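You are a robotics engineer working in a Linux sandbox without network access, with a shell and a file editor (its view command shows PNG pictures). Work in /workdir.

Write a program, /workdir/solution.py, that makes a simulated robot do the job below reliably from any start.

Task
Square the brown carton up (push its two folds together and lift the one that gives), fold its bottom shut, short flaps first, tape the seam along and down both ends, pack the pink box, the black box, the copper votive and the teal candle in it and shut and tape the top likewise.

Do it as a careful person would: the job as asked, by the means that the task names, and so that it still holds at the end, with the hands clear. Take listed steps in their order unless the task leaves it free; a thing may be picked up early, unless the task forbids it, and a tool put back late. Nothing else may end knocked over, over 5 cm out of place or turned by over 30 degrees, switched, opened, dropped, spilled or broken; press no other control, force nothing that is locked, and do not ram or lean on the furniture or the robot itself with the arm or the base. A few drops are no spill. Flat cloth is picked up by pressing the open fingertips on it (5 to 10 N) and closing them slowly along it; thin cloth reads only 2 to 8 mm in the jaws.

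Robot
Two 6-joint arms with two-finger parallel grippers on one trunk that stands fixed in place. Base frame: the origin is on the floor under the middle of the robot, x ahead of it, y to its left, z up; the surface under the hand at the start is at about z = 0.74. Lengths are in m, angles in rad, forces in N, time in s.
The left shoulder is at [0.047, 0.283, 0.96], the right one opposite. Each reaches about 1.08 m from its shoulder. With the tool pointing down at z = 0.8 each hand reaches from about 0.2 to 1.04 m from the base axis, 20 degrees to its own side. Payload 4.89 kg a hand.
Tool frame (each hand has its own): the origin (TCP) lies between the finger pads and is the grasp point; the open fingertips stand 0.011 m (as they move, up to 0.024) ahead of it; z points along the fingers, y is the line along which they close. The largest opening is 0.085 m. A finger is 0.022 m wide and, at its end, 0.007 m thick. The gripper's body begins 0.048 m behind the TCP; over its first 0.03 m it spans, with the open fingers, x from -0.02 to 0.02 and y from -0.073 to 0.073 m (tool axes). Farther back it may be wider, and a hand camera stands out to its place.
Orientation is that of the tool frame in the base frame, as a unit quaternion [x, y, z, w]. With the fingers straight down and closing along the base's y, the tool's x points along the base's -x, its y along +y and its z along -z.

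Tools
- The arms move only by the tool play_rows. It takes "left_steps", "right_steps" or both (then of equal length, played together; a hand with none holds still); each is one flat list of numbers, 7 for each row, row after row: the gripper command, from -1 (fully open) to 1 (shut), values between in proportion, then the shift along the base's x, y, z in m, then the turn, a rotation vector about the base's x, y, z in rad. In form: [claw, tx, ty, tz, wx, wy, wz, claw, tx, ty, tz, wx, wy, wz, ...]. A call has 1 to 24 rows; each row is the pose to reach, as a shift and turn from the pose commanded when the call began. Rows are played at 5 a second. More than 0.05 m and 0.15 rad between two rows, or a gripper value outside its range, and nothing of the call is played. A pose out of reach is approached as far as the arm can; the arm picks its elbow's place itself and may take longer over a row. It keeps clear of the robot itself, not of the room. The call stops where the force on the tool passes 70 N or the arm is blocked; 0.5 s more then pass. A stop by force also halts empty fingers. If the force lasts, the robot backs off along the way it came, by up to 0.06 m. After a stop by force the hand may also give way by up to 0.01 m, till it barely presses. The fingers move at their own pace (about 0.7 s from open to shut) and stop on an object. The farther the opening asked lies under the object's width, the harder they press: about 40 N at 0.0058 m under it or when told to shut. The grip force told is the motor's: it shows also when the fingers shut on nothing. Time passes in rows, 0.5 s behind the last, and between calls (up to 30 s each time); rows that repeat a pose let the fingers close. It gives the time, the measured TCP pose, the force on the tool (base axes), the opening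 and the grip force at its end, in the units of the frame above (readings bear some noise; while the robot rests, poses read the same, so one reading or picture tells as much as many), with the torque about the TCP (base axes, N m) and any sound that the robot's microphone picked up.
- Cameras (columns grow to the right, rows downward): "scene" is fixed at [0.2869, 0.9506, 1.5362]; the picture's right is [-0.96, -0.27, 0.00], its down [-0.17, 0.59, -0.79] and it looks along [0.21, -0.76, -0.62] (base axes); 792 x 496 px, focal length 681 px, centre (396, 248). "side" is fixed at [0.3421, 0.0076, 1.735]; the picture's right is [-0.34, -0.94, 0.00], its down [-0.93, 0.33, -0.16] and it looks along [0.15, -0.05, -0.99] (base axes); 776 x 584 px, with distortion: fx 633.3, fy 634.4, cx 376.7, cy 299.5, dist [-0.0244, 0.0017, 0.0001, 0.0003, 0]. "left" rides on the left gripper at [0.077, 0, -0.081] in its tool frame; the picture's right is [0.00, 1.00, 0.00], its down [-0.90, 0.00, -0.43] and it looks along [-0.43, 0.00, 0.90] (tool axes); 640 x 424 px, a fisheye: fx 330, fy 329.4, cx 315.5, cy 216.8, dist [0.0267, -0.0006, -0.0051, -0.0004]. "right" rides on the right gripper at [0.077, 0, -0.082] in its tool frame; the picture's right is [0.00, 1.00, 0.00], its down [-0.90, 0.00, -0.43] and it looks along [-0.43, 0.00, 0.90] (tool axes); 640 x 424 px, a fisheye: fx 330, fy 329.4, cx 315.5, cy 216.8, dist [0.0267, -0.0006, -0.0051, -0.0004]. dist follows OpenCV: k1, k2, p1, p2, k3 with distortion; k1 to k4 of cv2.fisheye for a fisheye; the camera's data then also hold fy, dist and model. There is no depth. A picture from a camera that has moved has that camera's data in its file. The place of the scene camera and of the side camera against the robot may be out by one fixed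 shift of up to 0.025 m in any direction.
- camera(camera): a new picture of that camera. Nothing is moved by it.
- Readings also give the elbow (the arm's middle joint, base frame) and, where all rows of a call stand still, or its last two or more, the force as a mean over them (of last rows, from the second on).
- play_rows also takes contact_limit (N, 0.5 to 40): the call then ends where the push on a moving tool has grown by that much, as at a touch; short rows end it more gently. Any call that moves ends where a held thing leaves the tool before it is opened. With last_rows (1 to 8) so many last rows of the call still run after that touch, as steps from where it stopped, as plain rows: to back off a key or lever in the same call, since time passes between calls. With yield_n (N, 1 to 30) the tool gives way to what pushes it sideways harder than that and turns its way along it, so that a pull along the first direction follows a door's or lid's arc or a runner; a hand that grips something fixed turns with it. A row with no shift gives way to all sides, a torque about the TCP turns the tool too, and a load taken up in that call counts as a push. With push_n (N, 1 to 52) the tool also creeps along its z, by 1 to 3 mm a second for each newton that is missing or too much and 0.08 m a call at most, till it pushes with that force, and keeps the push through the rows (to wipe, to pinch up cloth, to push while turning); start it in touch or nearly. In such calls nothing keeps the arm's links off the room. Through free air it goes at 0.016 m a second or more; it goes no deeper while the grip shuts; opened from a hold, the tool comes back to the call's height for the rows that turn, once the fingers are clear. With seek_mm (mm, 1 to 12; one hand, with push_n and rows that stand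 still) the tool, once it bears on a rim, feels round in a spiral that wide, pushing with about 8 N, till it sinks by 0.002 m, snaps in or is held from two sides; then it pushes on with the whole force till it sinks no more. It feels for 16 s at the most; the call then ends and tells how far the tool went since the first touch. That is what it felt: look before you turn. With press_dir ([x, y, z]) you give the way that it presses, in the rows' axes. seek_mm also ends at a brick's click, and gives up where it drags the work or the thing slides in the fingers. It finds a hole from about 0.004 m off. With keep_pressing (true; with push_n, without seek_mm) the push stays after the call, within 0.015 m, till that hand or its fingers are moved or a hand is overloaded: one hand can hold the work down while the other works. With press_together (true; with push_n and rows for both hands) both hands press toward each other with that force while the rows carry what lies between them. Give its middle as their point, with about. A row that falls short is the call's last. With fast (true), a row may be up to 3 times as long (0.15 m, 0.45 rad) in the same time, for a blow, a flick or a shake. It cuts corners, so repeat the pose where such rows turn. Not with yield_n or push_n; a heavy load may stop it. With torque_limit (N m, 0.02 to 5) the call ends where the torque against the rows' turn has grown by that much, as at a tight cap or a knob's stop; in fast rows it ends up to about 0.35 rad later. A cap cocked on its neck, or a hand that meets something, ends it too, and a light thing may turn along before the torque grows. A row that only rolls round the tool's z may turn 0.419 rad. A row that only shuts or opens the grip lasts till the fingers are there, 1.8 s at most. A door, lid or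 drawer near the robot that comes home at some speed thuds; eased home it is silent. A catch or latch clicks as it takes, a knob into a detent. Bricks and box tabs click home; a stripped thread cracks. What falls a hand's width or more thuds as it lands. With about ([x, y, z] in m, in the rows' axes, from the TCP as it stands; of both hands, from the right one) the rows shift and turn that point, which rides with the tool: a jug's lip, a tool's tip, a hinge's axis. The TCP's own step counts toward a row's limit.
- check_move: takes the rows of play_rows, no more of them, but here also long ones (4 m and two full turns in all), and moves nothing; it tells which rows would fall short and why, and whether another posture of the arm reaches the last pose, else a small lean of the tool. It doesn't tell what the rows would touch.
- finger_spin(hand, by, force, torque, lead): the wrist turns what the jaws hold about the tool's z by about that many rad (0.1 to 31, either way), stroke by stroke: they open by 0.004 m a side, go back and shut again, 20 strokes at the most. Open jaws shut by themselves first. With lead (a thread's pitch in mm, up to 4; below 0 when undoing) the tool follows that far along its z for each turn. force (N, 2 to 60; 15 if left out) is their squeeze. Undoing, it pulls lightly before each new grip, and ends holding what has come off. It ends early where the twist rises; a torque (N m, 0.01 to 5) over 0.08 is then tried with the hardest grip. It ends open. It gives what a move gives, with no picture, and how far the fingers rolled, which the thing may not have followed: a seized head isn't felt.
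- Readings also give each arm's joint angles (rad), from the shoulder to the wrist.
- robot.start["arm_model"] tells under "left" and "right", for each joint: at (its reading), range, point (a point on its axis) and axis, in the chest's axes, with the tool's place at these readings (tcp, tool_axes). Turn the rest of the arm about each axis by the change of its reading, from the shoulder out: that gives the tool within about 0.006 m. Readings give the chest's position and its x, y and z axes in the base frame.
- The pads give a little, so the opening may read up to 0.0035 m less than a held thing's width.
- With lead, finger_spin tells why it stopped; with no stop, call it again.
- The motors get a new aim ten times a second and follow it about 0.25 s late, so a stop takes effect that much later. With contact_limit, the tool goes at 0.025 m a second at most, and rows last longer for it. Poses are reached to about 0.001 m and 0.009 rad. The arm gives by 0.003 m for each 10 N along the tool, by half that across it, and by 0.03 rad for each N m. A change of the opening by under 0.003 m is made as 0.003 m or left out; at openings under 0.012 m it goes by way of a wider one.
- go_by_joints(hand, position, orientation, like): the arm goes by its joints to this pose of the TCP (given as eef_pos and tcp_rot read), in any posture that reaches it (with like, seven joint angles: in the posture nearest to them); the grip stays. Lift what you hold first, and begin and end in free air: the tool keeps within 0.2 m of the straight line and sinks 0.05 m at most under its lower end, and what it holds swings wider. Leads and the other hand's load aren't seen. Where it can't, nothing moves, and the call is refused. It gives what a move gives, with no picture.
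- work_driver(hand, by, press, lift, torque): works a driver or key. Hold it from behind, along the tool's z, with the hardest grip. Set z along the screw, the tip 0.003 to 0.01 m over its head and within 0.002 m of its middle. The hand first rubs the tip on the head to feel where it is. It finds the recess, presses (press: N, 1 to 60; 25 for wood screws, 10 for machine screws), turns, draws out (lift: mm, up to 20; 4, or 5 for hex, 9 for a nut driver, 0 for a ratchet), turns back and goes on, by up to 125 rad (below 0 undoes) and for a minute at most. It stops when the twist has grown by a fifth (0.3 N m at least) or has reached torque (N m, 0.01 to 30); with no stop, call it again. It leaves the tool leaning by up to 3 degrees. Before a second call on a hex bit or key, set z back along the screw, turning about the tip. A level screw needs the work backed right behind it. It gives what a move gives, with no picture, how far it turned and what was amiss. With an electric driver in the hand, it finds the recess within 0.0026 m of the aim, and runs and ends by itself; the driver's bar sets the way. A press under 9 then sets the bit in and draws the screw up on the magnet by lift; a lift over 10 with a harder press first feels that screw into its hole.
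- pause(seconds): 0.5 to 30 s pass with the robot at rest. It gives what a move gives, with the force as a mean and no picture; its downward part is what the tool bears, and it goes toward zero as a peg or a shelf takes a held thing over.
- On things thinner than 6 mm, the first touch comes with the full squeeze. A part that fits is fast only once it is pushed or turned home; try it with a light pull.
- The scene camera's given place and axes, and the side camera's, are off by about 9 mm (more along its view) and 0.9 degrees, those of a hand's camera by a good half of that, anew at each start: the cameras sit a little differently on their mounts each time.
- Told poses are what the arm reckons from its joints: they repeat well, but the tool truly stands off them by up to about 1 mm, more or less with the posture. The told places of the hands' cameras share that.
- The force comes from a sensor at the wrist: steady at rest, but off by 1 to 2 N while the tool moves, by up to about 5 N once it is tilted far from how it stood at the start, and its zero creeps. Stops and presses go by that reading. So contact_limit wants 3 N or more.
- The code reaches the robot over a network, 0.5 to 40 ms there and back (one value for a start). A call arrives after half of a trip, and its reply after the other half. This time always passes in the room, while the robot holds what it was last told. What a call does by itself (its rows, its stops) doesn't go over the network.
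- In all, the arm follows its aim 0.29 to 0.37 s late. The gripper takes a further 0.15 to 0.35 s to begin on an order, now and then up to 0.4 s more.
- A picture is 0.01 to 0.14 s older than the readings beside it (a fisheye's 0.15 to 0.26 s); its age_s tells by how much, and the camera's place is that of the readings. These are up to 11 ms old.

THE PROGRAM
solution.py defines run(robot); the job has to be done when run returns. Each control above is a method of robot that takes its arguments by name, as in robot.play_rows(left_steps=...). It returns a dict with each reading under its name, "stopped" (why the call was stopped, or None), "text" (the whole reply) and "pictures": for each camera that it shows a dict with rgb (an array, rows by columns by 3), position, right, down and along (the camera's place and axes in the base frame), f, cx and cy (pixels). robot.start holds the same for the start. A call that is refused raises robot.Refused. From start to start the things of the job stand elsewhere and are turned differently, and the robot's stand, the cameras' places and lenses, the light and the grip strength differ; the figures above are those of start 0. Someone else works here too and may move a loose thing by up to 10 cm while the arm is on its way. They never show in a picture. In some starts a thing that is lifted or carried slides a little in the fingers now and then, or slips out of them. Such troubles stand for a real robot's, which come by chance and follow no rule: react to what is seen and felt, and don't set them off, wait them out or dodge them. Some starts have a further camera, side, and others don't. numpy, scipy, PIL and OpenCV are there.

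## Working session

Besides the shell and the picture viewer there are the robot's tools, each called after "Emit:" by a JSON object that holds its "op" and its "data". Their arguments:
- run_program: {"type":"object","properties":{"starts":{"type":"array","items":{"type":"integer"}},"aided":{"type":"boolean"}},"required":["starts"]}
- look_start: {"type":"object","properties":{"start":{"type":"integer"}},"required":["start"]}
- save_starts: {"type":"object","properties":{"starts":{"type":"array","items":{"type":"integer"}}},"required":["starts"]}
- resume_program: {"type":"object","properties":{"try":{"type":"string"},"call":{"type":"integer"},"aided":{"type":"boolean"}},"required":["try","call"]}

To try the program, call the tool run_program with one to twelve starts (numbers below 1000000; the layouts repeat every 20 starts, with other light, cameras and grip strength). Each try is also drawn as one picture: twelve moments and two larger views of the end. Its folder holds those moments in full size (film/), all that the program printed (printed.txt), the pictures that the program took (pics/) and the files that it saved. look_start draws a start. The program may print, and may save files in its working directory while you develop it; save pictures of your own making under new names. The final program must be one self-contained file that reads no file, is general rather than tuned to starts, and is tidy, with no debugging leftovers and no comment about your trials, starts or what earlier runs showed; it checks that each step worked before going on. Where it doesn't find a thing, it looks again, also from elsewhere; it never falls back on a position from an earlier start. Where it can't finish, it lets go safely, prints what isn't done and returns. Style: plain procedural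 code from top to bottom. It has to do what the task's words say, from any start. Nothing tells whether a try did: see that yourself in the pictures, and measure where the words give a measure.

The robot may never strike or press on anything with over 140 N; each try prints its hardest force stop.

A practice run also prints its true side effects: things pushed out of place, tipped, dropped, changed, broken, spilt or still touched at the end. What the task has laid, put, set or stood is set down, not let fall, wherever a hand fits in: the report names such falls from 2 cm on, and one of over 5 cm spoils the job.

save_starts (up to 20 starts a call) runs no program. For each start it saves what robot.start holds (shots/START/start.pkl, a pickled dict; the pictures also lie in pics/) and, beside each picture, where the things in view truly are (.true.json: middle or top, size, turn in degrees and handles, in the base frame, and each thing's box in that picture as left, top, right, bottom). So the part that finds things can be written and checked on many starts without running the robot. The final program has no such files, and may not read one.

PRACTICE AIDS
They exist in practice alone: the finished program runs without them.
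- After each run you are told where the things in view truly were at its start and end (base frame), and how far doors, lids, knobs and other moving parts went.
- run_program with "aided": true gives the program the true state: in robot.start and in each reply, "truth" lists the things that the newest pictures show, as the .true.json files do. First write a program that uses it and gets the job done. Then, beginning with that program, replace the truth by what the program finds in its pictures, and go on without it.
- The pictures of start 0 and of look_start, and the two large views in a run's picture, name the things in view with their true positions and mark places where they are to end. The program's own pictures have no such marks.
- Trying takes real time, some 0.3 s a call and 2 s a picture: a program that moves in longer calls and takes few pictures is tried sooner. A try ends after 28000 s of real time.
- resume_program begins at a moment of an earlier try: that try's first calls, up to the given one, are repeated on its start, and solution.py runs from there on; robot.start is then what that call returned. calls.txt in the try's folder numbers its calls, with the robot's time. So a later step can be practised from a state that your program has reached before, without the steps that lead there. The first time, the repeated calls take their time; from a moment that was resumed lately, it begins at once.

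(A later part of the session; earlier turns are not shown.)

```bash
cd /workdir; cat > summ.py <<'E'
import pickle, json, glob
for s in range(20):
    T={}
    for f in sorted(glob.glob(f'shots/{s}/pics/*.true.json')):
        for t in json.load(open(f))['things']:
            T.setdefault(t['name'],t)
    st=pickle.load(open(f'shots/{s}/start.pkl','rb'))
    print('---',s,list(st['pictures']),st['left_eef_pos'],st['right_eef_pos'],st['chest position'], st['pictures']['scene']['position'])
    for n,t in T.items():
        if 'flap' in n: continue
        print('   ',n,{k:v for k,v in t.items() if k not in('name','box','moves','shut_open','tilt')})
E
python3 summ.py
```

```text
--- 0 ['scene', 'right', 'left', 'side'] [0.6748, 0.2275, 1.0509] [0.5515, -0.2939, 1.0991] [0.0001, -0.0001, 0.96] [0.2869 0.9506 1.5362]
    brown carton {'centre': [0.545, 0.16, 0.742], 'size': [0.21, 0.101, 0.004], 'yaw': -90.0, 'foot_top_z': [0.74, 0.743]}
    pink box {'centre': [0.465, -0.274, 0.763], 'size': [0.09, 0.048, 0.046], 'yaw': 117.0, 'foot_top_z': [0.74, 0.786]}
    brown carton inside {'top': [0.5, 0.16, 0.823], 'size': [0.198, 0.148], 'yaw': -90.0}
    black box {'centre': [0.645, -0.255, 0.757], 'size': [0.08, 0.045, 0.034], 'yaw': 0.0, 'foot_top_z': [0.74, 0.774]}
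    copper votive {'centre': [0.512, -0.15, 0.771], 'size': [0.05, 0.05, 0.062], 'yaw': 135.0, 'foot_top_z': [0.74, 0.802]}
    teal candle {'centre': [0.559, -0.283, 0.773], 'size': [0.048, 0.048, 0.066], 'yaw': 24.0, 'foot_top_z': [0.74, 0.806]}
    brown carton left wall {'centre': [0.545, 0.185, 0.748], 'axis': [-1.0, 0.0, 0.0], 'pivot': [0.545, 0.105, 0.749], 'now': 2.0}
    red tape gun {'centre': [0.549, 0.374, 0.769], 'size': [0.307, 0.125, 0.058], 'yaw': 10.0, 'foot_top_z': [0.74, 0.798], 'handles': [[0.46, 0.341, 0.769]]}
    carton leaflet {'centre': [0.884, 0.08, 0.873], 'size': [0.42, 0.193, 0.265], 'yaw': -90.0, 'foot_top_z': [0.74, 1.005]}
    brown carton back wall {'centre': [0.545, 0.0, 0.751], 'axis': [-1.0, 0.0, 0.0], 'pivot': [0.545, -0.105, 0.749], 'now': 178.0}
--- 1 ['scene', 'right', 'left', 'side'] [0.6939, 0.4062, 1.0456] [0.5507, -0.1047, 1.0974] [0.0001, -0.0, 0.9602] [0.1527 0.6187 1.4032]
    brown carton {'centre': [0.616, 0.249, 0.742], 'size': [0.21, 0.101, 0.004], 'yaw': -100.0, 'foot_top_z': [0.74, 0.743]}
    pink box {'centre': [0.548, -0.093, 0.763], 'size': [0.09, 0.048, 0.046], 'yaw': -123.0, 'foot_top_z': [0.74, 0.786]}
    brown carton inside {'top': [0.572, 0.257, 0.823], 'size': [0.198, 0.148], 'yaw': -100.0}
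    black box {'centre': [0.68, -0.137, 0.757], 'size': [0.08, 0.045, 0.034], 'yaw': -122.0, 'foot_top_z': [0.74, 0.774]}
    copper votive {'centre': [0.75, -0.015, 0.771], 'size': [0.05, 0.05, 0.062], 'yaw': 84.0, 'foot_top_z': [0.74, 0.802]}
    teal candle {'centre': [0.431, -0.127, 0.773], 'size': [0.048, 0.048, 0.066], 'yaw': 147.0, 'foot_top_z': [0.74, 0.806]}
    red tape gun {'centre': [0.607, 0.477, 0.769], 'size': [0.307, 0.125, 0.058], 'yaw': 10.0, 'foot_top_z': [0.74, 0.798], 'handles': [[0.518, 0.444, 0.769]]}
    brown carton left wall {'centre': [0.621, 0.274, 0.748], 'axis': [-0.98, 0.17, 0.0], 'pivot': [0.607, 0.195, 0.749], 'now': 2.0}
    carton leaflet {'centre': [0.897, 0.217, 0.873], 'size': [0.42, 0.193, 0.265], 'yaw': -92.0, 'foot_top_z': [0.74, 1.005]}
    video lamp switch {'centre': [0.8, -0.402, 1.033], 'handles': [[0.8, -0.402, 1.034]], 'axis': [0.0, 1.0, 0.0], 'now': 0.008}
    brown carton back wall {'centre': [0.589, 0.092, 0.751], 'axis': [-0.98, 0.17, 0.0], 'pivot': [0.571, -0.011, 0.749], 'now': 178.0}
--- 2 ['scene', 'right', 'left', 'side'] [0.5876, 0.4678, 1.0434] [0.5541, -0.086, 1.058] [0.0001, 0.0001, 0.9597] [ 0.3248 -0.5599  1.4671]
    brown carton {'centre': [0.486, 0.236, 0.742], 'size': [0.21, 0.101, 0.004], 'yaw': -76.0, 'foot_top_z': [0.74, 0.743]}
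    pink box {'centre': [0.396, -0.12, 0.763], 'size': [0.09, 0.048, 0.046], 'yaw': -102.0, 'foot_top_z': [0.74, 0.786]}
    brown carton inside {'top': [0.443, 0.225, 0.823], 'size': [0.198, 0.148], 'yaw': -76.0}
    black box {'centre': [0.608, -0.044, 0.757], 'size': [0.08, 0.045, 0.034], 'yaw': 19.0, 'foot_top_z': [0.74, 0.774]}
    copper votive {'centre': [0.309, -0.079, 0.771], 'size': [0.05, 0.05, 0.062], 'yaw': 149.0, 'foot_top_z': [0.74, 0.802]}
    teal candle {'centre': [0.306, -0.25, 0.773], 'size': [0.048, 0.048, 0.066], 'yaw': 167.0, 'foot_top_z': [0.74, 0.806]}
    red tape gun {'centre': [0.473, 0.454, 0.769], 'size': [0.307, 0.125, 0.058], 'yaw': 3.0, 'foot_top_z': [0.74, 0.798], 'handles': [[0.381, 0.432, 0.769]]}
    brown carton right wall {'centre': [0.531, 0.056, 0.745], 'axis': [-0.97, -0.24, 0.0], 'pivot': [0.511, 0.134, 0.743], 'now': 2.0}
    brown carton back wall {'centre': [0.525, 0.081, 0.751], 'axis': [-0.97, -0.24, 0.0], 'pivot': [0.55, -0.021, 0.749], 'now': 178.0}
    carton leaflet {'centre': [0.82, 0.023, 0.873], 'size': [0.42, 0.193, 0.265], 'yaw': -88.0, 'foot_top_z': [0.74, 1.005]}
--- 3 ['scene', 'right', 'left', 'side'] [0.5813, 0.3468, 1.0632] [0.5396, -0.1533, 1.0979] [0.0, -0.0001, 0.9602] [0.9569 0.703  1.4478]
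    brown carton {'centre': [0.78, 0.169, 0.742], 'size': [0.21, 0.101, 0.004], 'yaw': -106.0, 'foot_top_z': [0.74, 0.743]}
    pink box {'centre': [0.733, -0.266, 0.763], 'size': [0.09, 0.048, 0.046], 'yaw': -21.0, 'foot_top_z': [0.74, 0.786]}
    brown carton inside {'top': [0.737, 0.182, 0.823], 'size': [0.198, 0.148], 'yaw': -106.0}
    black box {'centre': [0.557, -0.133, 0.757], 'size': [0.08, 0.045, 0.034], 'yaw': 46.0, 'foot_top_z': [0.74, 0.774]}
    copper votive {'centre': [0.558, 0.082, 0.771], 'size': [0.05, 0.05, 0.062], 'yaw': 176.0, 'foot_top_z': [0.74, 0.802]}
    teal candle {'centre': [0.467, 0.052, 0.773], 'size': [0.048, 0.048, 0.066], 'yaw': 100.0, 'foot_top_z': [0.74, 0.806]}
    video lamp switch {'centre': [0.529, -0.461, 1.033], 'handles': [[0.529, -0.461, 1.034]], 'axis': [0.71, 0.71, 0.0], 'now': 0.008}
    brown carton left wall {'centre': [0.787, 0.193, 0.748], 'axis': [-0.96, 0.28, 0.0], 'pivot': [0.764, 0.117, 0.749], 'now': 2.0}
    brown carton back wall {'centre': [0.735, 0.016, 0.751], 'axis': [-0.96, 0.28, 0.0], 'pivot': [0.705, -0.085, 0.749], 'now': 178.0}
--- 4 ['scene', 'right', 'left', 'side'] [0.615, 0.246, 1.0001] [0.5205, -0.208, 1.0741] [-0.0001, -0.0002, 0.96] [ 0.7027 -0.2808  1.5943]
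    brown carton {'centre': [0.347, 0.143, 0.742], 'size': [0.21, 0.101, 0.004], 'yaw': -63.0, 'foot_top_z': [0.74, 0.743]}
    pink box {'centre': [0.253, -0.196, 0.763], 'size': [0.09, 0.048, 0.046], 'yaw': -48.0, 'foot_top_z': [0.74, 0.786]}
    brown carton inside {'top': [0.307, 0.123, 0.823], 'size': [0.198, 0.148], 'yaw': -63.0}
    black box {'centre': [0.567, -0.193, 0.757], 'size': [0.08, 0.045, 0.034], 'yaw': -139.0, 'foot_top_z': [0.74, 0.774]}
    copper votive {'centre': [0.433, -0.25, 0.771], 'size': [0.05, 0.05, 0.062], 'yaw': -37.0, 'foot_top_z': [0.74, 0.802]}
    teal candle {'centre': [0.347, -0.245, 0.773], 'size': [0.048, 0.048, 0.066], 'yaw': 101.0, 'foot_top_z': [0.74, 0.806]}
    carton leaflet {'centre': [0.743, 0.009, 0.873], 'size': [0.42, 0.193, 0.265], 'yaw': -91.0, 'foot_top_z': [0.74, 1.005]}
    video lamp switch {'centre': [0.65, -0.502, 1.033], 'handles': [[0.65, -0.502, 1.034]], 'axis': [0.0, 1.0, 0.0], 'now': 0.008}
    red tape gun {'centre': [0.436, 0.416, 0.769], 'size': [0.307, 0.125, 0.058], 'yaw': 11.0, 'foot_top_z': [0.74, 0.798], 'handles': [[0.348, 0.381, 0.769]]}
    brown carton left wall {'centre': [0.335, 0.166, 0.748], 'axis': [-0.89, -0.45, 0.0], 'pivot': [0.372, 0.094, 0.749], 'now': 2.0}
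    brown carton right wall {'centre': [0.431, -0.022, 0.745], 'axis': [-0.89, -0.45, 0.0], 'pivot': [0.394, 0.05, 0.743], 'now': 2.0}
    brown carton back wall {'centre': [0.419, 0.001, 0.751], 'axis': [-0.89, -0.45, 0.0], 'pivot': [0.467, -0.093, 0.749], 'now': 178.0}
--- 5 ['scene', 'right', 'left', 'side'] [0.5792, 0.4736, 1.0261] [0.5808, -0.1297, 1.0148] [0.0002, 0.0, 0.96] [0.8486 0.4637 1.5338]
    brown carton {'centre': [0.495, 0.26, 0.742], 'size': [0.21, 0.101, 0.004], 'yaw': -90.0, 'foot_top_z': [0.74, 0.743]}
    pink box {'centre': [0.611, -0.085, 0.763], 'size': [0.09, 0.048, 0.046], 'yaw': -166.0, 'foot_top_z': [0.74, 0.786]}
    brown carton inside {'top': [0.45, 0.26, 0.823], 'size': [0.198, 0.148], 'yaw': -90.0}
    black box {'centre': [0.465, -0.051, 0.757], 'size': [0.08, 0.045, 0.034], 'yaw': 179.0, 'foot_top_z': [0.74, 0.774]}
    copper votive {'centre': [0.5, -0.142, 0.771], 'size': [0.05, 0.05, 0.062], 'yaw': -64.0, 'foot_top_z': [0.74, 0.802]}
    teal candle {'centre': [0.411, -0.194, 0.773], 'size': [0.048, 0.048, 0.066], 'yaw': -132.0, 'foot_top_z': [0.74, 0.806]}
    red tape gun {'centre': [0.499, 0.474, 0.769], 'size': [0.307, 0.125, 0.058], 'yaw': 10.0, 'foot_top_z': [0.74, 0.798], 'handles': [[0.41, 0.441, 0.769]]}
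    video lamp switch {'centre': [0.75, -0.402, 1.033], 'handles': [[0.75, -0.402, 1.034]], 'axis': [0.0, 1.0, 0.0], 'now': 0.008}
    brown carton left wall {'centre': [0.495, 0.285, 0.748], 'axis': [-1.0, 0.0, 0.0], 'pivot': [0.495, 0.205, 0.749], 'now': 2.0}
    brown carton right wall {'centre': [0.495, 0.075, 0.745], 'axis': [-1.0, 0.0, 0.0], 'pivot': [0.495, 0.155, 0.743], 'now': 2.0}
    brown carton back wall {'centre': [0.495, 0.1, 0.751], 'axis': [-1.0, 0.0, 0.0], 'pivot': [0.495, -0.005, 0.749], 'now': 178.0}
--- 6 ['scene', 'right', 'left', 'side'] [0.5839, 0.3281, 1.0678] [0.5674, -0.1958, 1.0012] [0.0001, -0.0001, 0.96] [ 0.1377 -0.3833  1.6375]
    brown carton {'centre': [0.48, 0.146, 0.742], 'size': [0.21, 0.101, 0.004], 'yaw': -82.0, 'foot_top_z': [0.74, 0.743]}
    pink box {'centre': [0.304, -0.066, 0.763], 'size': [0.09, 0.048, 0.046], 'yaw': -15.0, 'foot_top_z': [0.74, 0.786]}
    brown carton inside {'top': [0.436, 0.14, 0.823], 'size': [0.198, 0.148], 'yaw': -82.0}
    black box {'centre': [0.707, -0.158, 0.757], 'size': [0.08, 0.045, 0.034], 'yaw': -140.0, 'foot_top_z': [0.74, 0.774]}
    copper votive {'centre': [0.47, -0.175, 0.771], 'size': [0.05, 0.05, 0.062], 'yaw': -53.0, 'foot_top_z': [0.74, 0.802]}
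    teal candle {'centre': [0.388, -0.171, 0.773], 'size': [0.048, 0.048, 0.066], 'yaw': 112.0, 'foot_top_z': [0.74, 0.806]}
    carton leaflet {'centre': [0.755, 0.272, 0.873], 'size': [0.42, 0.193, 0.265], 'yaw': -95.0, 'foot_top_z': [0.74, 1.005]}
    brown carton right wall {'centre': [0.507, -0.037, 0.745], 'axis': [-0.99, -0.14, 0.0], 'pivot': [0.495, 0.042, 0.743], 'now': 2.0}
    brown carton back wall {'centre': [0.503, -0.012, 0.751], 'axis': [-0.99, -0.14, 0.0], 'pivot': [0.518, -0.116, 0.749], 'now': 178.0}
    red tape gun {'centre': [0.457, 0.502, 0.769], 'size': [0.307, 0.125, 0.058], 'yaw': -2.0, 'foot_top_z': [0.74, 0.798], 'handles': [[0.363, 0.489, 0.769]]}
    video lamp {'centre': [0.641, -0.5, 0.513], 'size': [0.439, 0.381, 1.034], 'yaw': 90.0, 'foot_top_z': [-0.004, 1.03]}
--- 7 ['scene', 'right', 'left', 'side'] [0.5976, 0.3233, 1.0734] [0.6191, -0.2047, 1.0292] [-0.0002, -0.0, 0.9601] [0.1611 0.7171 1.386 ]
    brown carton {'centre': [0.518, 0.171, 0.742], 'size': [0.21, 0.101, 0.004], 'yaw': -82.0, 'foot_top_z': [0.74, 0.743]}
    pink box {'centre': [0.69, -0.16, 0.763], 'size': [0.09, 0.048, 0.046], 'yaw': 61.0, 'foot_top_z': [0.74, 0.786]}
    brown carton inside {'top': [0.474, 0.165, 0.823], 'size': [0.198, 0.148], 'yaw': -82.0}
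    black box {'centre': [0.519, -0.198, 0.757], 'size': [0.08, 0.045, 0.034], 'yaw': 173.0, 'foot_top_z': [0.74, 0.774]}
    copper votive {'centre': [0.383, -0.11, 0.771], 'size': [0.05, 0.05, 0.062], 'yaw': -23.0, 'foot_top_z': [0.74, 0.802]}
    teal candle {'centre': [0.543, -0.12, 0.773], 'size': [0.048, 0.048, 0.066], 'yaw': 170.0, 'foot_top_z': [0.74, 0.806]}
    video lamp switch {'centre': [0.75, -0.452, 1.033], 'handles': [[0.75, -0.452, 1.034]], 'axis': [0.0, 1.0, 0.0], 'now': 0.008}
    red tape gun {'centre': [0.525, 0.44, 0.769], 'size': [0.307, 0.125, 0.058], 'yaw': 17.0, 'foot_top_z': [0.74, 0.798], 'handles': [[0.441, 0.397, 0.769]]}
    brown carton left wall {'centre': [0.514, 0.196, 0.748], 'axis': [-0.99, -0.14, 0.0], 'pivot': [0.526, 0.117, 0.749], 'now': 2.0}
    brown carton back wall {'centre': [0.54, 0.013, 0.751], 'axis': [-0.99, -0.14, 0.0], 'pivot': [0.555, -0.091, 0.749], 'now': 178.0}
    carton leaflet {'centre': [0.841, 0.169, 0.873], 'size': [0.42, 0.193, 0.265], 'yaw': -99.0, 'foot_top_z': [0.74, 1.005]}
--- 8 ['scene', 'right', 'left', 'side'] [0.5139, 0.3417, 1.102] [0.5799, -0.1324, 1.0872] [-0.0, -0.0001, 0.9603] [0.7604 0.4994 1.5057]
    brown carton {'centre': [0.445, 0.21, 0.742], 'size': [0.21, 0.101, 0.004], 'yaw': -90.0, 'foot_top_z': [0.74, 0.743]}
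    pink box {'centre': [0.531, -0.113, 0.763], 'size': [0.09, 0.048, 0.046], 'yaw': 18.0, 'foot_top_z': [0.74, 0.786]}
    brown carton inside {'top': [0.4, 0.21, 0.823], 'size': [0.198, 0.148], 'yaw': -90.0}
    black box {'centre': [0.521, -0.215, 0.757], 'size': [0.08, 0.045, 0.034], 'yaw': -92.0, 'foot_top_z': [0.74, 0.774]}
    copper votive {'centre': [0.287, -0.189, 0.771], 'size': [0.05, 0.05, 0.062], 'yaw': 3.0, 'foot_top_z': [0.74, 0.802]}
    teal candle {'centre': [0.637, -0.169, 0.773], 'size': [0.048, 0.048, 0.066], 'yaw': -4.0, 'foot_top_z': [0.74, 0.806]}
    video lamp switch {'centre': [0.7, -0.452, 1.033], 'handles': [[0.7, -0.452, 1.034]], 'axis': [0.0, 1.0, 0.0], 'now': 0.008}
    red tape gun {'centre': [0.449, 0.424, 0.769], 'size': [0.307, 0.125, 0.058], 'yaw': 10.0, 'foot_top_z': [0.74, 0.798], 'handles': [[0.36, 0.391, 0.769]]}
    brown carton left wall {'centre': [0.445, 0.235, 0.748], 'axis': [-1.0, 0.0, 0.0], 'pivot': [0.445, 0.155, 0.749], 'now': 2.0}
    brown carton right wall {'centre': [0.445, 0.025, 0.745], 'axis': [-1.0, 0.0, 0.0], 'pivot': [0.445, 0.105, 0.743], 'now': 2.0}
    brown carton back wall {'centre': [0.445, 0.05, 0.751], 'axis': [-1.0, 0.0, 0.0], 'pivot': [0.445, -0.055, 0.749], 'now': 178.0}
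--- 9 ['scene', 'right', 'left', 'side'] [0.5565, 0.2534, 1.055] [0.5213, -0.2058, 1.0741] [0.0, -0.0002, 0.9601] [0.9172 0.5381 1.4149]
    brown carton {'centre': [0.751, 0.094, 0.742], 'size': [0.21, 0.101, 0.004], 'yaw': -131.0, 'foot_top_z': [0.74, 0.743]}
    pink box {'centre': [0.447, -0.234, 0.763], 'size': [0.09, 0.048, 0.046], 'yaw': 43.0, 'foot_top_z': [0.74, 0.786]}
    brown carton inside {'top': [0.717, 0.124, 0.823], 'size': [0.198, 0.148], 'yaw': -131.0}
    black box {'centre': [0.359, -0.173, 0.757], 'size': [0.08, 0.045, 0.034], 'yaw': 36.0, 'foot_top_z': [0.74, 0.774]}
    copper votive {'centre': [0.423, -0.068, 0.771], 'size': [0.05, 0.05, 0.062], 'yaw': -89.0, 'foot_top_z': [0.74, 0.802]}
    teal candle {'centre': [0.382, 0.084, 0.773], 'size': [0.048, 0.048, 0.066], 'yaw': -75.0, 'foot_top_z': [0.74, 0.806]}
    carton leaflet {'centre': [0.744, -0.262, 0.873], 'size': [0.42, 0.193, 0.265], 'yaw': -139.0, 'foot_top_z': [0.74, 1.005]}
    brown carton right wall {'centre': [0.629, -0.046, 0.745], 'axis': [-0.75, 0.66, 0.0], 'pivot': [0.682, 0.015, 0.743], 'now': 2.0}
    brown carton back wall {'centre': [0.646, -0.026, 0.751], 'axis': [-0.75, 0.66, 0.0], 'pivot': [0.577, -0.106, 0.749], 'now': 178.0}
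    brown carton left wall {'centre': [0.767, 0.113, 0.748], 'axis': [-0.75, 0.66, 0.0], 'pivot': [0.715, 0.053, 0.749], 'now': 2.0}
    red tape gun {'centre': [0.87, 0.254, 0.769], 'size': [0.307, 0.125, 0.058], 'yaw': -45.0, 'foot_top_z': [0.74, 0.798], 'handles': [[0.792, 0.308, 0.769]]}
--- 10 ['scene', 'right', 'left', 'side'] [0.5455, 0.4926, 1.0945] [0.561, 0.0049, 1.0547] [0.0, -0.0, 0.9599] [ 0.179  -0.2613  1.5596]
    brown carton {'centre': [0.456, 0.314, 0.742], 'size': [0.21, 0.101, 0.004], 'yaw': -94.0, 'foot_top_z': [0.74, 0.743]}
    pink box {'centre': [0.517, -0.006, 0.763], 'size': [0.09, 0.048, 0.046], 'yaw': 13.0, 'foot_top_z': [0.74, 0.786]}
    brown carton inside {'top': [0.412, 0.317, 0.823], 'size': [0.198, 0.148], 'yaw': -94.0}
    black box {'centre': [0.648, -0.021, 0.757], 'size': [0.08, 0.045, 0.034], 'yaw': 14.0, 'foot_top_z': [0.74, 0.774]}
    copper votive {'centre': [0.474, -0.113, 0.771], 'size': [0.05, 0.05, 0.062], 'yaw': 135.0, 'foot_top_z': [0.74, 0.802]}
    teal candle {'centre': [0.39, -0.036, 0.773], 'size': [0.048, 0.048, 0.066], 'yaw': 108.0, 'foot_top_z': [0.74, 0.806]}
    red tape gun {'centre': [0.437, 0.551, 0.769], 'size': [0.307, 0.125, 0.058], 'yaw': 13.0, 'foot_top_z': [0.74, 0.798], 'handles': [[0.351, 0.513, 0.769]]}
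    brown carton right wall {'centre': [0.443, 0.129, 0.745], 'axis': [-1.0, 0.07, 0.0], 'pivot': [0.449, 0.209, 0.743], 'now': 2.0}
    brown carton back wall {'centre': [0.445, 0.154, 0.751], 'axis': [-1.0, 0.07, 0.0], 'pivot': [0.438, 0.049, 0.749], 'now': 178.0}
    video lamp switch {'centre': [0.7, -0.352, 1.033], 'handles': [[0.7, -0.352, 1.034]], 'axis': [0.0, 1.0, 0.0], 'now': 0.008}
    brown carton left wall {'centre': [0.458, 0.339, 0.748], 'axis': [-1.0, 0.07, 0.0], 'pivot': [0.452, 0.259, 0.749], 'now': 2.0}
    carton leaflet {'centre': [0.758, 0.256, 0.873], 'size': [0.42, 0.193, 0.265], 'yaw': -83.0, 'foot_top_z': [0.74, 1.005]}
--- 11 ['scene', 'right', 'left', 'side'] [0.5645, 0.5635, 1.0683] [0.5602, -0.0134, 0.9951] [0.0, 0.0001, 0.9599] [-0.0193  0.7482  1.5351]
    brown carton {'centre': [0.36, 0.323, 0.742], 'size': [0.21, 0.101, 0.004], 'yaw': -80.0, 'foot_top_z': [0.74, 0.743]}
    pink box {'centre': [0.538, 0.002, 0.763], 'size': [0.09, 0.048, 0.046], 'yaw': -83.0, 'foot_top_z': [0.74, 0.786]}
    brown carton inside {'top': [0.316, 0.315, 0.823], 'size': [0.198, 0.148], 'yaw': -80.0}
    black box {'centre': [0.457, -0.081, 0.757], 'size': [0.08, 0.045, 0.034], 'yaw': -113.0, 'foot_top_z': [0.74, 0.774]}
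    copper votive {'centre': [0.708, -0.117, 0.771], 'size': [0.05, 0.05, 0.062], 'yaw': 37.0, 'foot_top_z': [0.74, 0.802]}
    teal candle {'centre': [0.337, -0.116, 0.773], 'size': [0.048, 0.048, 0.066], 'yaw': -37.0, 'foot_top_z': [0.74, 0.806]}
    red tape gun {'centre': [0.46, 0.55, 0.769], 'size': [0.307, 0.125, 0.058], 'yaw': 12.0, 'foot_top_z': [0.74, 0.798], 'handles': [[0.372, 0.514, 0.769]]}
    brown carton right wall {'centre': [0.392, 0.14, 0.745], 'axis': [-0.99, -0.17, 0.0], 'pivot': [0.378, 0.219, 0.743], 'now': 2.0}
    brown carton back wall {'centre': [0.387, 0.165, 0.751], 'axis': [-0.99, -0.17, 0.0], 'pivot': [0.405, 0.062, 0.749], 'now': 178.0}
    carton leaflet {'centre': [0.79, 0.198, 0.873], 'size': [0.42, 0.193, 0.265], 'yaw': -81.0, 'foot_top_z': [0.74, 1.005]}
--- 12 ['scene', 'right', 'left', 'side'] [0.577, 0.4944, 1.0165] [0.5545, -0.0833, 1.0096] [0.0002, 0.0001, 0.9598] [ 0.1051 -0.2278  1.5302]
    brown carton {'centre': [0.471, 0.255, 0.742], 'size': [0.21, 0.101, 0.004], 'yaw': -66.0, 'foot_top_z': [0.74, 0.743]}
    pink box {'centre': [0.632, -0.01, 0.763], 'size': [0.09, 0.048, 0.046], 'yaw': 23.0, 'foot_top_z': [0.74, 0.786]}
    brown carton inside {'top': [0.431, 0.237, 0.823], 'size': [0.198, 0.148], 'yaw': -66.0}
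    black box {'centre': [0.755, 0.015, 0.757], 'size': [0.08, 0.045, 0.034], 'yaw': 38.0, 'foot_top_z': [0.74, 0.774]}
    copper votive {'centre': [0.46, -0.088, 0.771], 'size': [0.05, 0.05, 0.062], 'yaw': 180.0, 'foot_top_z': [0.74, 0.802]}
    teal candle {'centre': [0.609, -0.108, 0.773], 'size': [0.048, 0.048, 0.066], 'yaw': -73.0, 'foot_top_z': [0.74, 0.806]}
    red tape gun {'centre': [0.61, 0.554, 0.769], 'size': [0.307, 0.125, 0.058], 'yaw': 8.0, 'foot_top_z': [0.74, 0.798], 'handles': [[0.52, 0.525, 0.769]]}
    brown carton back wall {'centre': [0.536, 0.108, 0.751], 'axis': [-0.91, -0.4, 0.0], 'pivot': [0.578, 0.012, 0.749], 'now': 178.0}
    brown carton left wall {'centre': [0.461, 0.278, 0.748], 'axis': [-0.91, -0.4, 0.0], 'pivot': [0.494, 0.204, 0.749], 'now': 2.0}
--- 13 ['scene', 'right', 'left', 'side'] [0.5797, 0.4172, 1.0359] [0.5482, -0.117, 1.0765] [0.0001, 0.0, 0.9601] [0.8095 0.3546 1.6042]
    brown carton {'centre': [0.435, 0.209, 0.742], 'size': [0.21, 0.101, 0.004], 'yaw': -98.0, 'foot_top_z': [0.74, 0.743]}
    pink box {'centre': [0.363, -0.145, 0.763], 'size': [0.09, 0.048, 0.046], 'yaw': 100.0, 'foot_top_z': [0.74, 0.786]}
    brown carton inside {'top': [0.391, 0.216, 0.823], 'size': [0.198, 0.148], 'yaw': -98.0}
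    black box {'centre': [0.456, -0.171, 0.757], 'size': [0.08, 0.045, 0.034], 'yaw': 153.0, 'foot_top_z': [0.74, 0.774]}
    copper votive {'centre': [0.282, -0.101, 0.771], 'size': [0.05, 0.05, 0.062], 'yaw': 170.0, 'foot_top_z': [0.74, 0.802]}
    teal candle {'centre': [0.646, -0.05, 0.773], 'size': [0.048, 0.048, 0.066], 'yaw': 29.0, 'foot_top_z': [0.74, 0.806]}
    red tape gun {'centre': [0.517, 0.424, 0.769], 'size': [0.307, 0.125, 0.058], 'yaw': -1.0, 'foot_top_z': [0.74, 0.798], 'handles': [[0.423, 0.408, 0.769]]}
    brown carton left wall {'centre': [0.438, 0.234, 0.748], 'axis': [-0.99, 0.14, 0.0], 'pivot': [0.427, 0.155, 0.749], 'now': 2.0}
    video lamp switch {'centre': [0.7, -0.452, 1.033], 'handles': [[0.7, -0.452, 1.034]], 'axis': [0.0, 1.0, 0.0], 'now': 0.008}
    brown carton right wall {'centre': [0.408, 0.026, 0.745], 'axis': [-0.99, 0.14, 0.0], 'pivot': [0.42, 0.105, 0.743], 'now': 2.0}
    brown carton back wall {'centre': [0.412, 0.051, 0.751], 'axis': [-0.99, 0.14, 0.0], 'pivot': [0.396, -0.053, 0.749], 'now': 178.0}
    carton leaflet {'centre': [0.812, 0.152, 0.873], 'size': [0.42, 0.193, 0.265], 'yaw': -95.0, 'foot_top_z': [0.74, 1.005]}
--- 14 ['scene', 'right', 'left', 'side'] [0.6998, 0.3683, 1.0208] [0.6299, -0.221, 1.064] [0.0001, 0.0, 0.96] [-0.0957 -0.1394  1.9008]
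    brown carton {'centre': [0.675, 0.117, 0.742], 'size': [0.21, 0.101, 0.004], 'yaw': -135.0, 'foot_top_z': [0.74, 0.743]}
    pink box {'centre': [0.568, -0.214, 0.763], 'size': [0.09, 0.048, 0.046], 'yaw': -57.0, 'foot_top_z': [0.74, 0.786]}
    brown carton inside {'top': [0.644, 0.148, 0.823], 'size': [0.198, 0.148], 'yaw': -135.0}
    black box {'centre': [0.488, -0.14, 0.757], 'size': [0.08, 0.045, 0.034], 'yaw': 107.0, 'foot_top_z': [0.74, 0.774]}
    copper votive {'centre': [0.32, -0.065, 0.771], 'size': [0.05, 0.05, 0.062], 'yaw': 135.0, 'foot_top_z': [0.74, 0.802]}
    teal candle {'centre': [0.359, 0.041, 0.773], 'size': [0.048, 0.048, 0.066], 'yaw': 142.0, 'foot_top_z': [0.74, 0.806]}
    red tape gun {'centre': [0.829, 0.265, 0.769], 'size': [0.307, 0.125, 0.058], 'yaw': -35.0, 'foot_top_z': [0.74, 0.798], 'handles': [[0.743, 0.304, 0.769]]}
    carton leaflet {'centre': [0.858, -0.18, 0.873], 'size': [0.42, 0.193, 0.265], 'yaw': -135.0, 'foot_top_z': [0.74, 1.005]}
    brown carton left wall {'centre': [0.693, 0.134, 0.748], 'axis': [-0.71, 0.71, 0.0], 'pivot': [0.636, 0.078, 0.749], 'now': 2.0}
    brown carton right wall {'centre': [0.544, -0.014, 0.745], 'axis': [-0.71, 0.71, 0.0], 'pivot': [0.601, 0.042, 0.743], 'now': 2.0}
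    brown carton back wall {'centre': [0.562, 0.003, 0.751], 'axis': [-0.71, 0.71, 0.0], 'pivot': [0.488, -0.071, 0.749], 'now': 178.0}
--- 15 ['scene', 'right', 'left', 'side'] [0.58, 0.3048, 1.0232] [0.6206, -0.1506, 1.0144] [0.0002, 0.0, 0.96] [0.1508 0.8219 1.8076]
    brown carton {'centre': [0.403, 0.229, 0.742], 'size': [0.21, 0.101, 0.004], 'yaw': -91.0, 'foot_top_z': [0.74, 0.743]}
    pink box {'centre': [0.578, -0.094, 0.763], 'size': [0.09, 0.048, 0.046], 'yaw': -27.0, 'foot_top_z': [0.74, 0.786]}
    brown carton inside {'top': [0.358, 0.23, 0.823], 'size': [0.198, 0.148], 'yaw': -91.0}
    black box {'centre': [0.695, -0.196, 0.757], 'size': [0.08, 0.045, 0.034], 'yaw': 104.0, 'foot_top_z': [0.74, 0.774]}
    copper votive {'centre': [0.32, -0.105, 0.771], 'size': [0.05, 0.05, 0.062], 'yaw': 125.0, 'foot_top_z': [0.74, 0.802]}
    teal candle {'centre': [0.37, -0.248, 0.773], 'size': [0.048, 0.048, 0.066], 'yaw': 125.0, 'foot_top_z': [0.74, 0.806]}
    red tape gun {'centre': [0.52, 0.464, 0.769], 'size': [0.307, 0.125, 0.058], 'yaw': 17.0, 'foot_top_z': [0.74, 0.798], 'handles': [[0.435, 0.421, 0.769]]}
    brown carton left wall {'centre': [0.403, 0.254, 0.748], 'axis': [-1.0, 0.01, 0.0], 'pivot': [0.402, 0.174, 0.749], 'now': 2.0}
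    carton leaflet {'centre': [0.794, 0.087, 0.873], 'size': [0.42, 0.193, 0.265], 'yaw': -80.0, 'foot_top_z': [0.74, 1.005]}
    brown carton right wall {'centre': [0.4, 0.044, 0.745], 'axis': [-1.0, 0.01, 0.0], 'pivot': [0.401, 0.124, 0.743], 'now': 2.0}
--- 16 ['scene', 'right', 'left', 'side'] [0.5007, 0.2504, 1.0277] [0.5371, -0.1612, 1.0738] [0.0, -0.0002, 0.96] [-0.0259  0.6381  1.3567]
    brown carton {'centre': [0.325, 0.148, 0.742], 'size': [0.21, 0.101, 0.004], 'yaw': -88.0, 'foot_top_z': [0.74, 0.743]}
    pink box {'centre': [0.375, -0.142, 0.763], 'size': [0.09, 0.048, 0.046], 'yaw': 1.0, 'foot_top_z': [0.74, 0.786]}
    brown carton inside {'top': [0.28, 0.146, 0.823], 'size': [0.198, 0.148], 'yaw': -88.0}
    black box {'centre': [0.619, -0.202, 0.757], 'size': [0.08, 0.045, 0.034], 'yaw': 116.0, 'foot_top_z': [0.74, 0.774]}
    copper votive {'centre': [0.273, -0.183, 0.771], 'size': [0.05, 0.05, 0.062], 'yaw': 13.0, 'foot_top_z': [0.74, 0.802]}
    teal candle {'centre': [0.407, -0.251, 0.773], 'size': [0.048, 0.048, 0.066], 'yaw': -139.0, 'foot_top_z': [0.74, 0.806]}
    red tape gun {'centre': [0.41, 0.378, 0.769], 'size': [0.307, 0.125, 0.058], 'yaw': 9.0, 'foot_top_z': [0.74, 0.798], 'handles': [[0.321, 0.346, 0.769]]}
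    carton leaflet {'centre': [0.711, 0.165, 0.873], 'size': [0.42, 0.193, 0.265], 'yaw': -83.0, 'foot_top_z': [0.74, 1.005]}
    brown carton left wall {'centre': [0.324, 0.173, 0.748], 'axis': [-1.0, -0.04, 0.0], 'pivot': [0.327, 0.093, 0.749], 'now': 2.0}
    video lamp switch {'centre': [0.65, -0.502, 1.033], 'handles': [[0.65, -0.502, 1.034]], 'axis': [0.0, 1.0, 0.0], 'now': 0.008}
--- 17 ['scene', 'right', 'left', 'side'] [0.6659, 0.4134, 0.9948] [0.6403, -0.2078, 1.0052] [-0.0001, -0.0001, 0.9599] [0.8187 0.4566 1.5585]
    brown carton {'centre': [0.572, 0.183, 0.742], 'size': [0.21, 0.101, 0.004], 'yaw': -89.0, 'foot_top_z': [0.74, 0.743]}
    pink box {'centre': [0.569, -0.149, 0.763], 'size': [0.09, 0.048, 0.046], 'yaw': -9.0, 'foot_top_z': [0.74, 0.786]}
    brown carton inside {'top': [0.527, 0.182, 0.823], 'size': [0.198, 0.148], 'yaw': -89.0}
    black box {'centre': [0.55, -0.246, 0.757], 'size': [0.08, 0.045, 0.034], 'yaw': -49.0, 'foot_top_z': [0.74, 0.774]}
    copper votive {'centre': [0.395, -0.101, 0.771], 'size': [0.05, 0.05, 0.062], 'yaw': 59.0, 'foot_top_z': [0.74, 0.802]}
    teal candle {'centre': [0.367, -0.264, 0.773], 'size': [0.048, 0.048, 0.066], 'yaw': 177.0, 'foot_top_z': [0.74, 0.806]}
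    red tape gun {'centre': [0.547, 0.402, 0.769], 'size': [0.307, 0.125, 0.058], 'yaw': 5.0, 'foot_top_z': [0.74, 0.798], 'handles': [[0.456, 0.376, 0.769]]}
    video lamp switch {'centre': [0.75, -0.502, 1.033], 'handles': [[0.75, -0.502, 1.034]], 'axis': [0.0, 1.0, 0.0], 'now': 0.008}
    brown carton left wall {'centre': [0.571, 0.209, 0.748], 'axis': [-1.0, -0.02, 0.0], 'pivot': [0.573, 0.129, 0.749], 'now': 2.0}
    brown carton right wall {'centre': [0.576, -0.002, 0.745], 'axis': [-1.0, -0.02, 0.0], 'pivot': [0.574, 0.078, 0.743], 'now': 2.0}
    carton leaflet {'centre': [0.851, -0.006, 0.873], 'size': [0.42, 0.193, 0.265], 'yaw': -92.0, 'foot_top_z': [0.74, 1.005]}
    brown carton back wall {'centre': [0.575, 0.024, 0.751], 'axis': [-1.0, -0.02, 0.0], 'pivot': [0.578, -0.081, 0.749], 'now': 178.0}
--- 18 ['scene', 'right', 'left', 'side'] [0.6689, 0.2357, 1.0572] [0.6241, -0.2104, 1.0239] [0.0, -0.0, 0.9601] [0.1398 0.6226 1.3785]
    brown carton {'centre': [0.44, 0.158, 0.742], 'size': [0.21, 0.101, 0.004], 'yaw': -69.0, 'foot_top_z': [0.74, 0.743]}
    pink box {'centre': [0.475, -0.168, 0.763], 'size': [0.09, 0.048, 0.046], 'yaw': -79.0, 'foot_top_z': [0.74, 0.786]}
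    brown carton inside {'top': [0.399, 0.142, 0.823], 'size': [0.198, 0.148], 'yaw': -69.0}
    black box {'centre': [0.586, -0.229, 0.757], 'size': [0.08, 0.045, 0.034], 'yaw': -179.0, 'foot_top_z': [0.74, 0.774]}
    copper votive {'centre': [0.335, -0.186, 0.771], 'size': [0.05, 0.05, 0.062], 'yaw': -73.0, 'foot_top_z': [0.74, 0.802]}
    teal candle {'centre': [0.393, -0.284, 0.773], 'size': [0.048, 0.048, 0.066], 'yaw': 137.0, 'foot_top_z': [0.74, 0.806]}
    video lamp switch {'centre': [0.75, -0.502, 1.033], 'handles': [[0.75, -0.502, 1.034]], 'axis': [0.0, 1.0, 0.0], 'now': 0.008}
    red tape gun {'centre': [0.553, 0.401, 0.769], 'size': [0.307, 0.125, 0.058], 'yaw': -13.0, 'foot_top_z': [0.74, 0.798], 'handles': [[0.458, 0.405, 0.769]]}
    carton leaflet {'centre': [0.828, 0.025, 0.873], 'size': [0.42, 0.193, 0.265], 'yaw': -82.0, 'foot_top_z': [0.74, 1.005]}
    brown carton right wall {'centre': [0.507, -0.014, 0.745], 'axis': [-0.93, -0.36, 0.0], 'pivot': [0.478, 0.06, 0.743], 'now': 2.0}
    brown carton back wall {'centre': [0.498, 0.009, 0.751], 'axis': [-0.93, -0.36, 0.0], 'pivot': [0.535, -0.089, 0.749], 'now': 178.0}
--- 19 ['scene', 'right', 'left', 'side'] [0.6798, 0.4236, 1.0611] [0.5459, -0.1266, 0.998] [-0.0, -0.0, 0.96] [0.0621 0.7255 1.4557]
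    brown carton {'centre': [0.451, 0.196, 0.742], 'size': [0.21, 0.101, 0.004], 'yaw': -104.0, 'foot_top_z': [0.74, 0.743]}
    pink box {'centre': [0.318, -0.22, 0.763], 'size': [0.09, 0.048, 0.046], 'yaw': -24.0, 'foot_top_z': [0.74, 0.786]}
    brown carton inside {'top': [0.408, 0.207, 0.823], 'size': [0.198, 0.148], 'yaw': -104.0}
    black box {'centre': [0.38, -0.109, 0.757], 'size': [0.08, 0.045, 0.034], 'yaw': 137.0, 'foot_top_z': [0.74, 0.774]}
    copper votive {'centre': [0.465, -0.112, 0.771], 'size': [0.05, 0.05, 0.062], 'yaw': 2.0, 'foot_top_z': [0.74, 0.802]}
    teal candle {'centre': [0.546, -0.142, 0.773], 'size': [0.048, 0.048, 0.066], 'yaw': -37.0, 'foot_top_z': [0.74, 0.806]}
    brown carton right wall {'centre': [0.405, 0.017, 0.745], 'axis': [-0.97, 0.25, 0.0], 'pivot': [0.425, 0.095, 0.743], 'now': 2.0}
    brown carton back wall {'centre': [0.412, 0.041, 0.751], 'axis': [-0.97, 0.25, 0.0], 'pivot': [0.386, -0.06, 0.749], 'now': 178.0}
    carton leaflet {'centre': [0.736, 0.15, 0.873], 'size': [0.42, 0.193, 0.265], 'yaw': -82.0, 'foot_top_z': [0.74, 1.005]}
    red tape gun {'centre': [0.431, 0.429, 0.769], 'size': [0.307, 0.125, 0.058], 'yaw': 1.0, 'foot_top_z': [0.74, 0.798], 'handles': [[0.338, 0.41, 0.769]]}
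    brown carton left wall {'centre': [0.457, 0.221, 0.748], 'axis': [-0.97, 0.25, 0.0], 'pivot': [0.438, 0.143, 0.749], 'now': 2.0}
```

```bash
cd /workdir; mkdir -p v; cat > mont.py <<'E'
import sys, cv2, numpy as np
def mont(files,out,cols,w=None):
    ims=[cv2.imread(f) for f in files]
    if w is None: w=ims[0].shape[1]
    h=int(round(w*ims[0].shape[0]/ims[0].shape[1]))
    ims=[cv2.resize(i,(w,h),interpolation=cv2.INTER_AREA) for i in ims]
    while len(ims)%cols: ims.append(np.zeros_like(ims[0]))
    cv2.imwrite(out,np.vstack([np.hstack(ims[i:i+cols]) for i in range(0,len(ims),cols)]))
if __name__=='__main__':
    mont(sys.argv[4:],sys.argv[1],int(sys.argv[2]),int(sys.argv[3]))
E
python3 mont.py v/side.png 4 480 $(for i in $(seq 0 11); do echo shots/$i/pics/000_side.png; done); python3 mont.py v/scene.png 4 480 $(for i in $(seq 0 19); do echo shots/$i/pics/000_scene.png; done)
```

```text
(no output)
```

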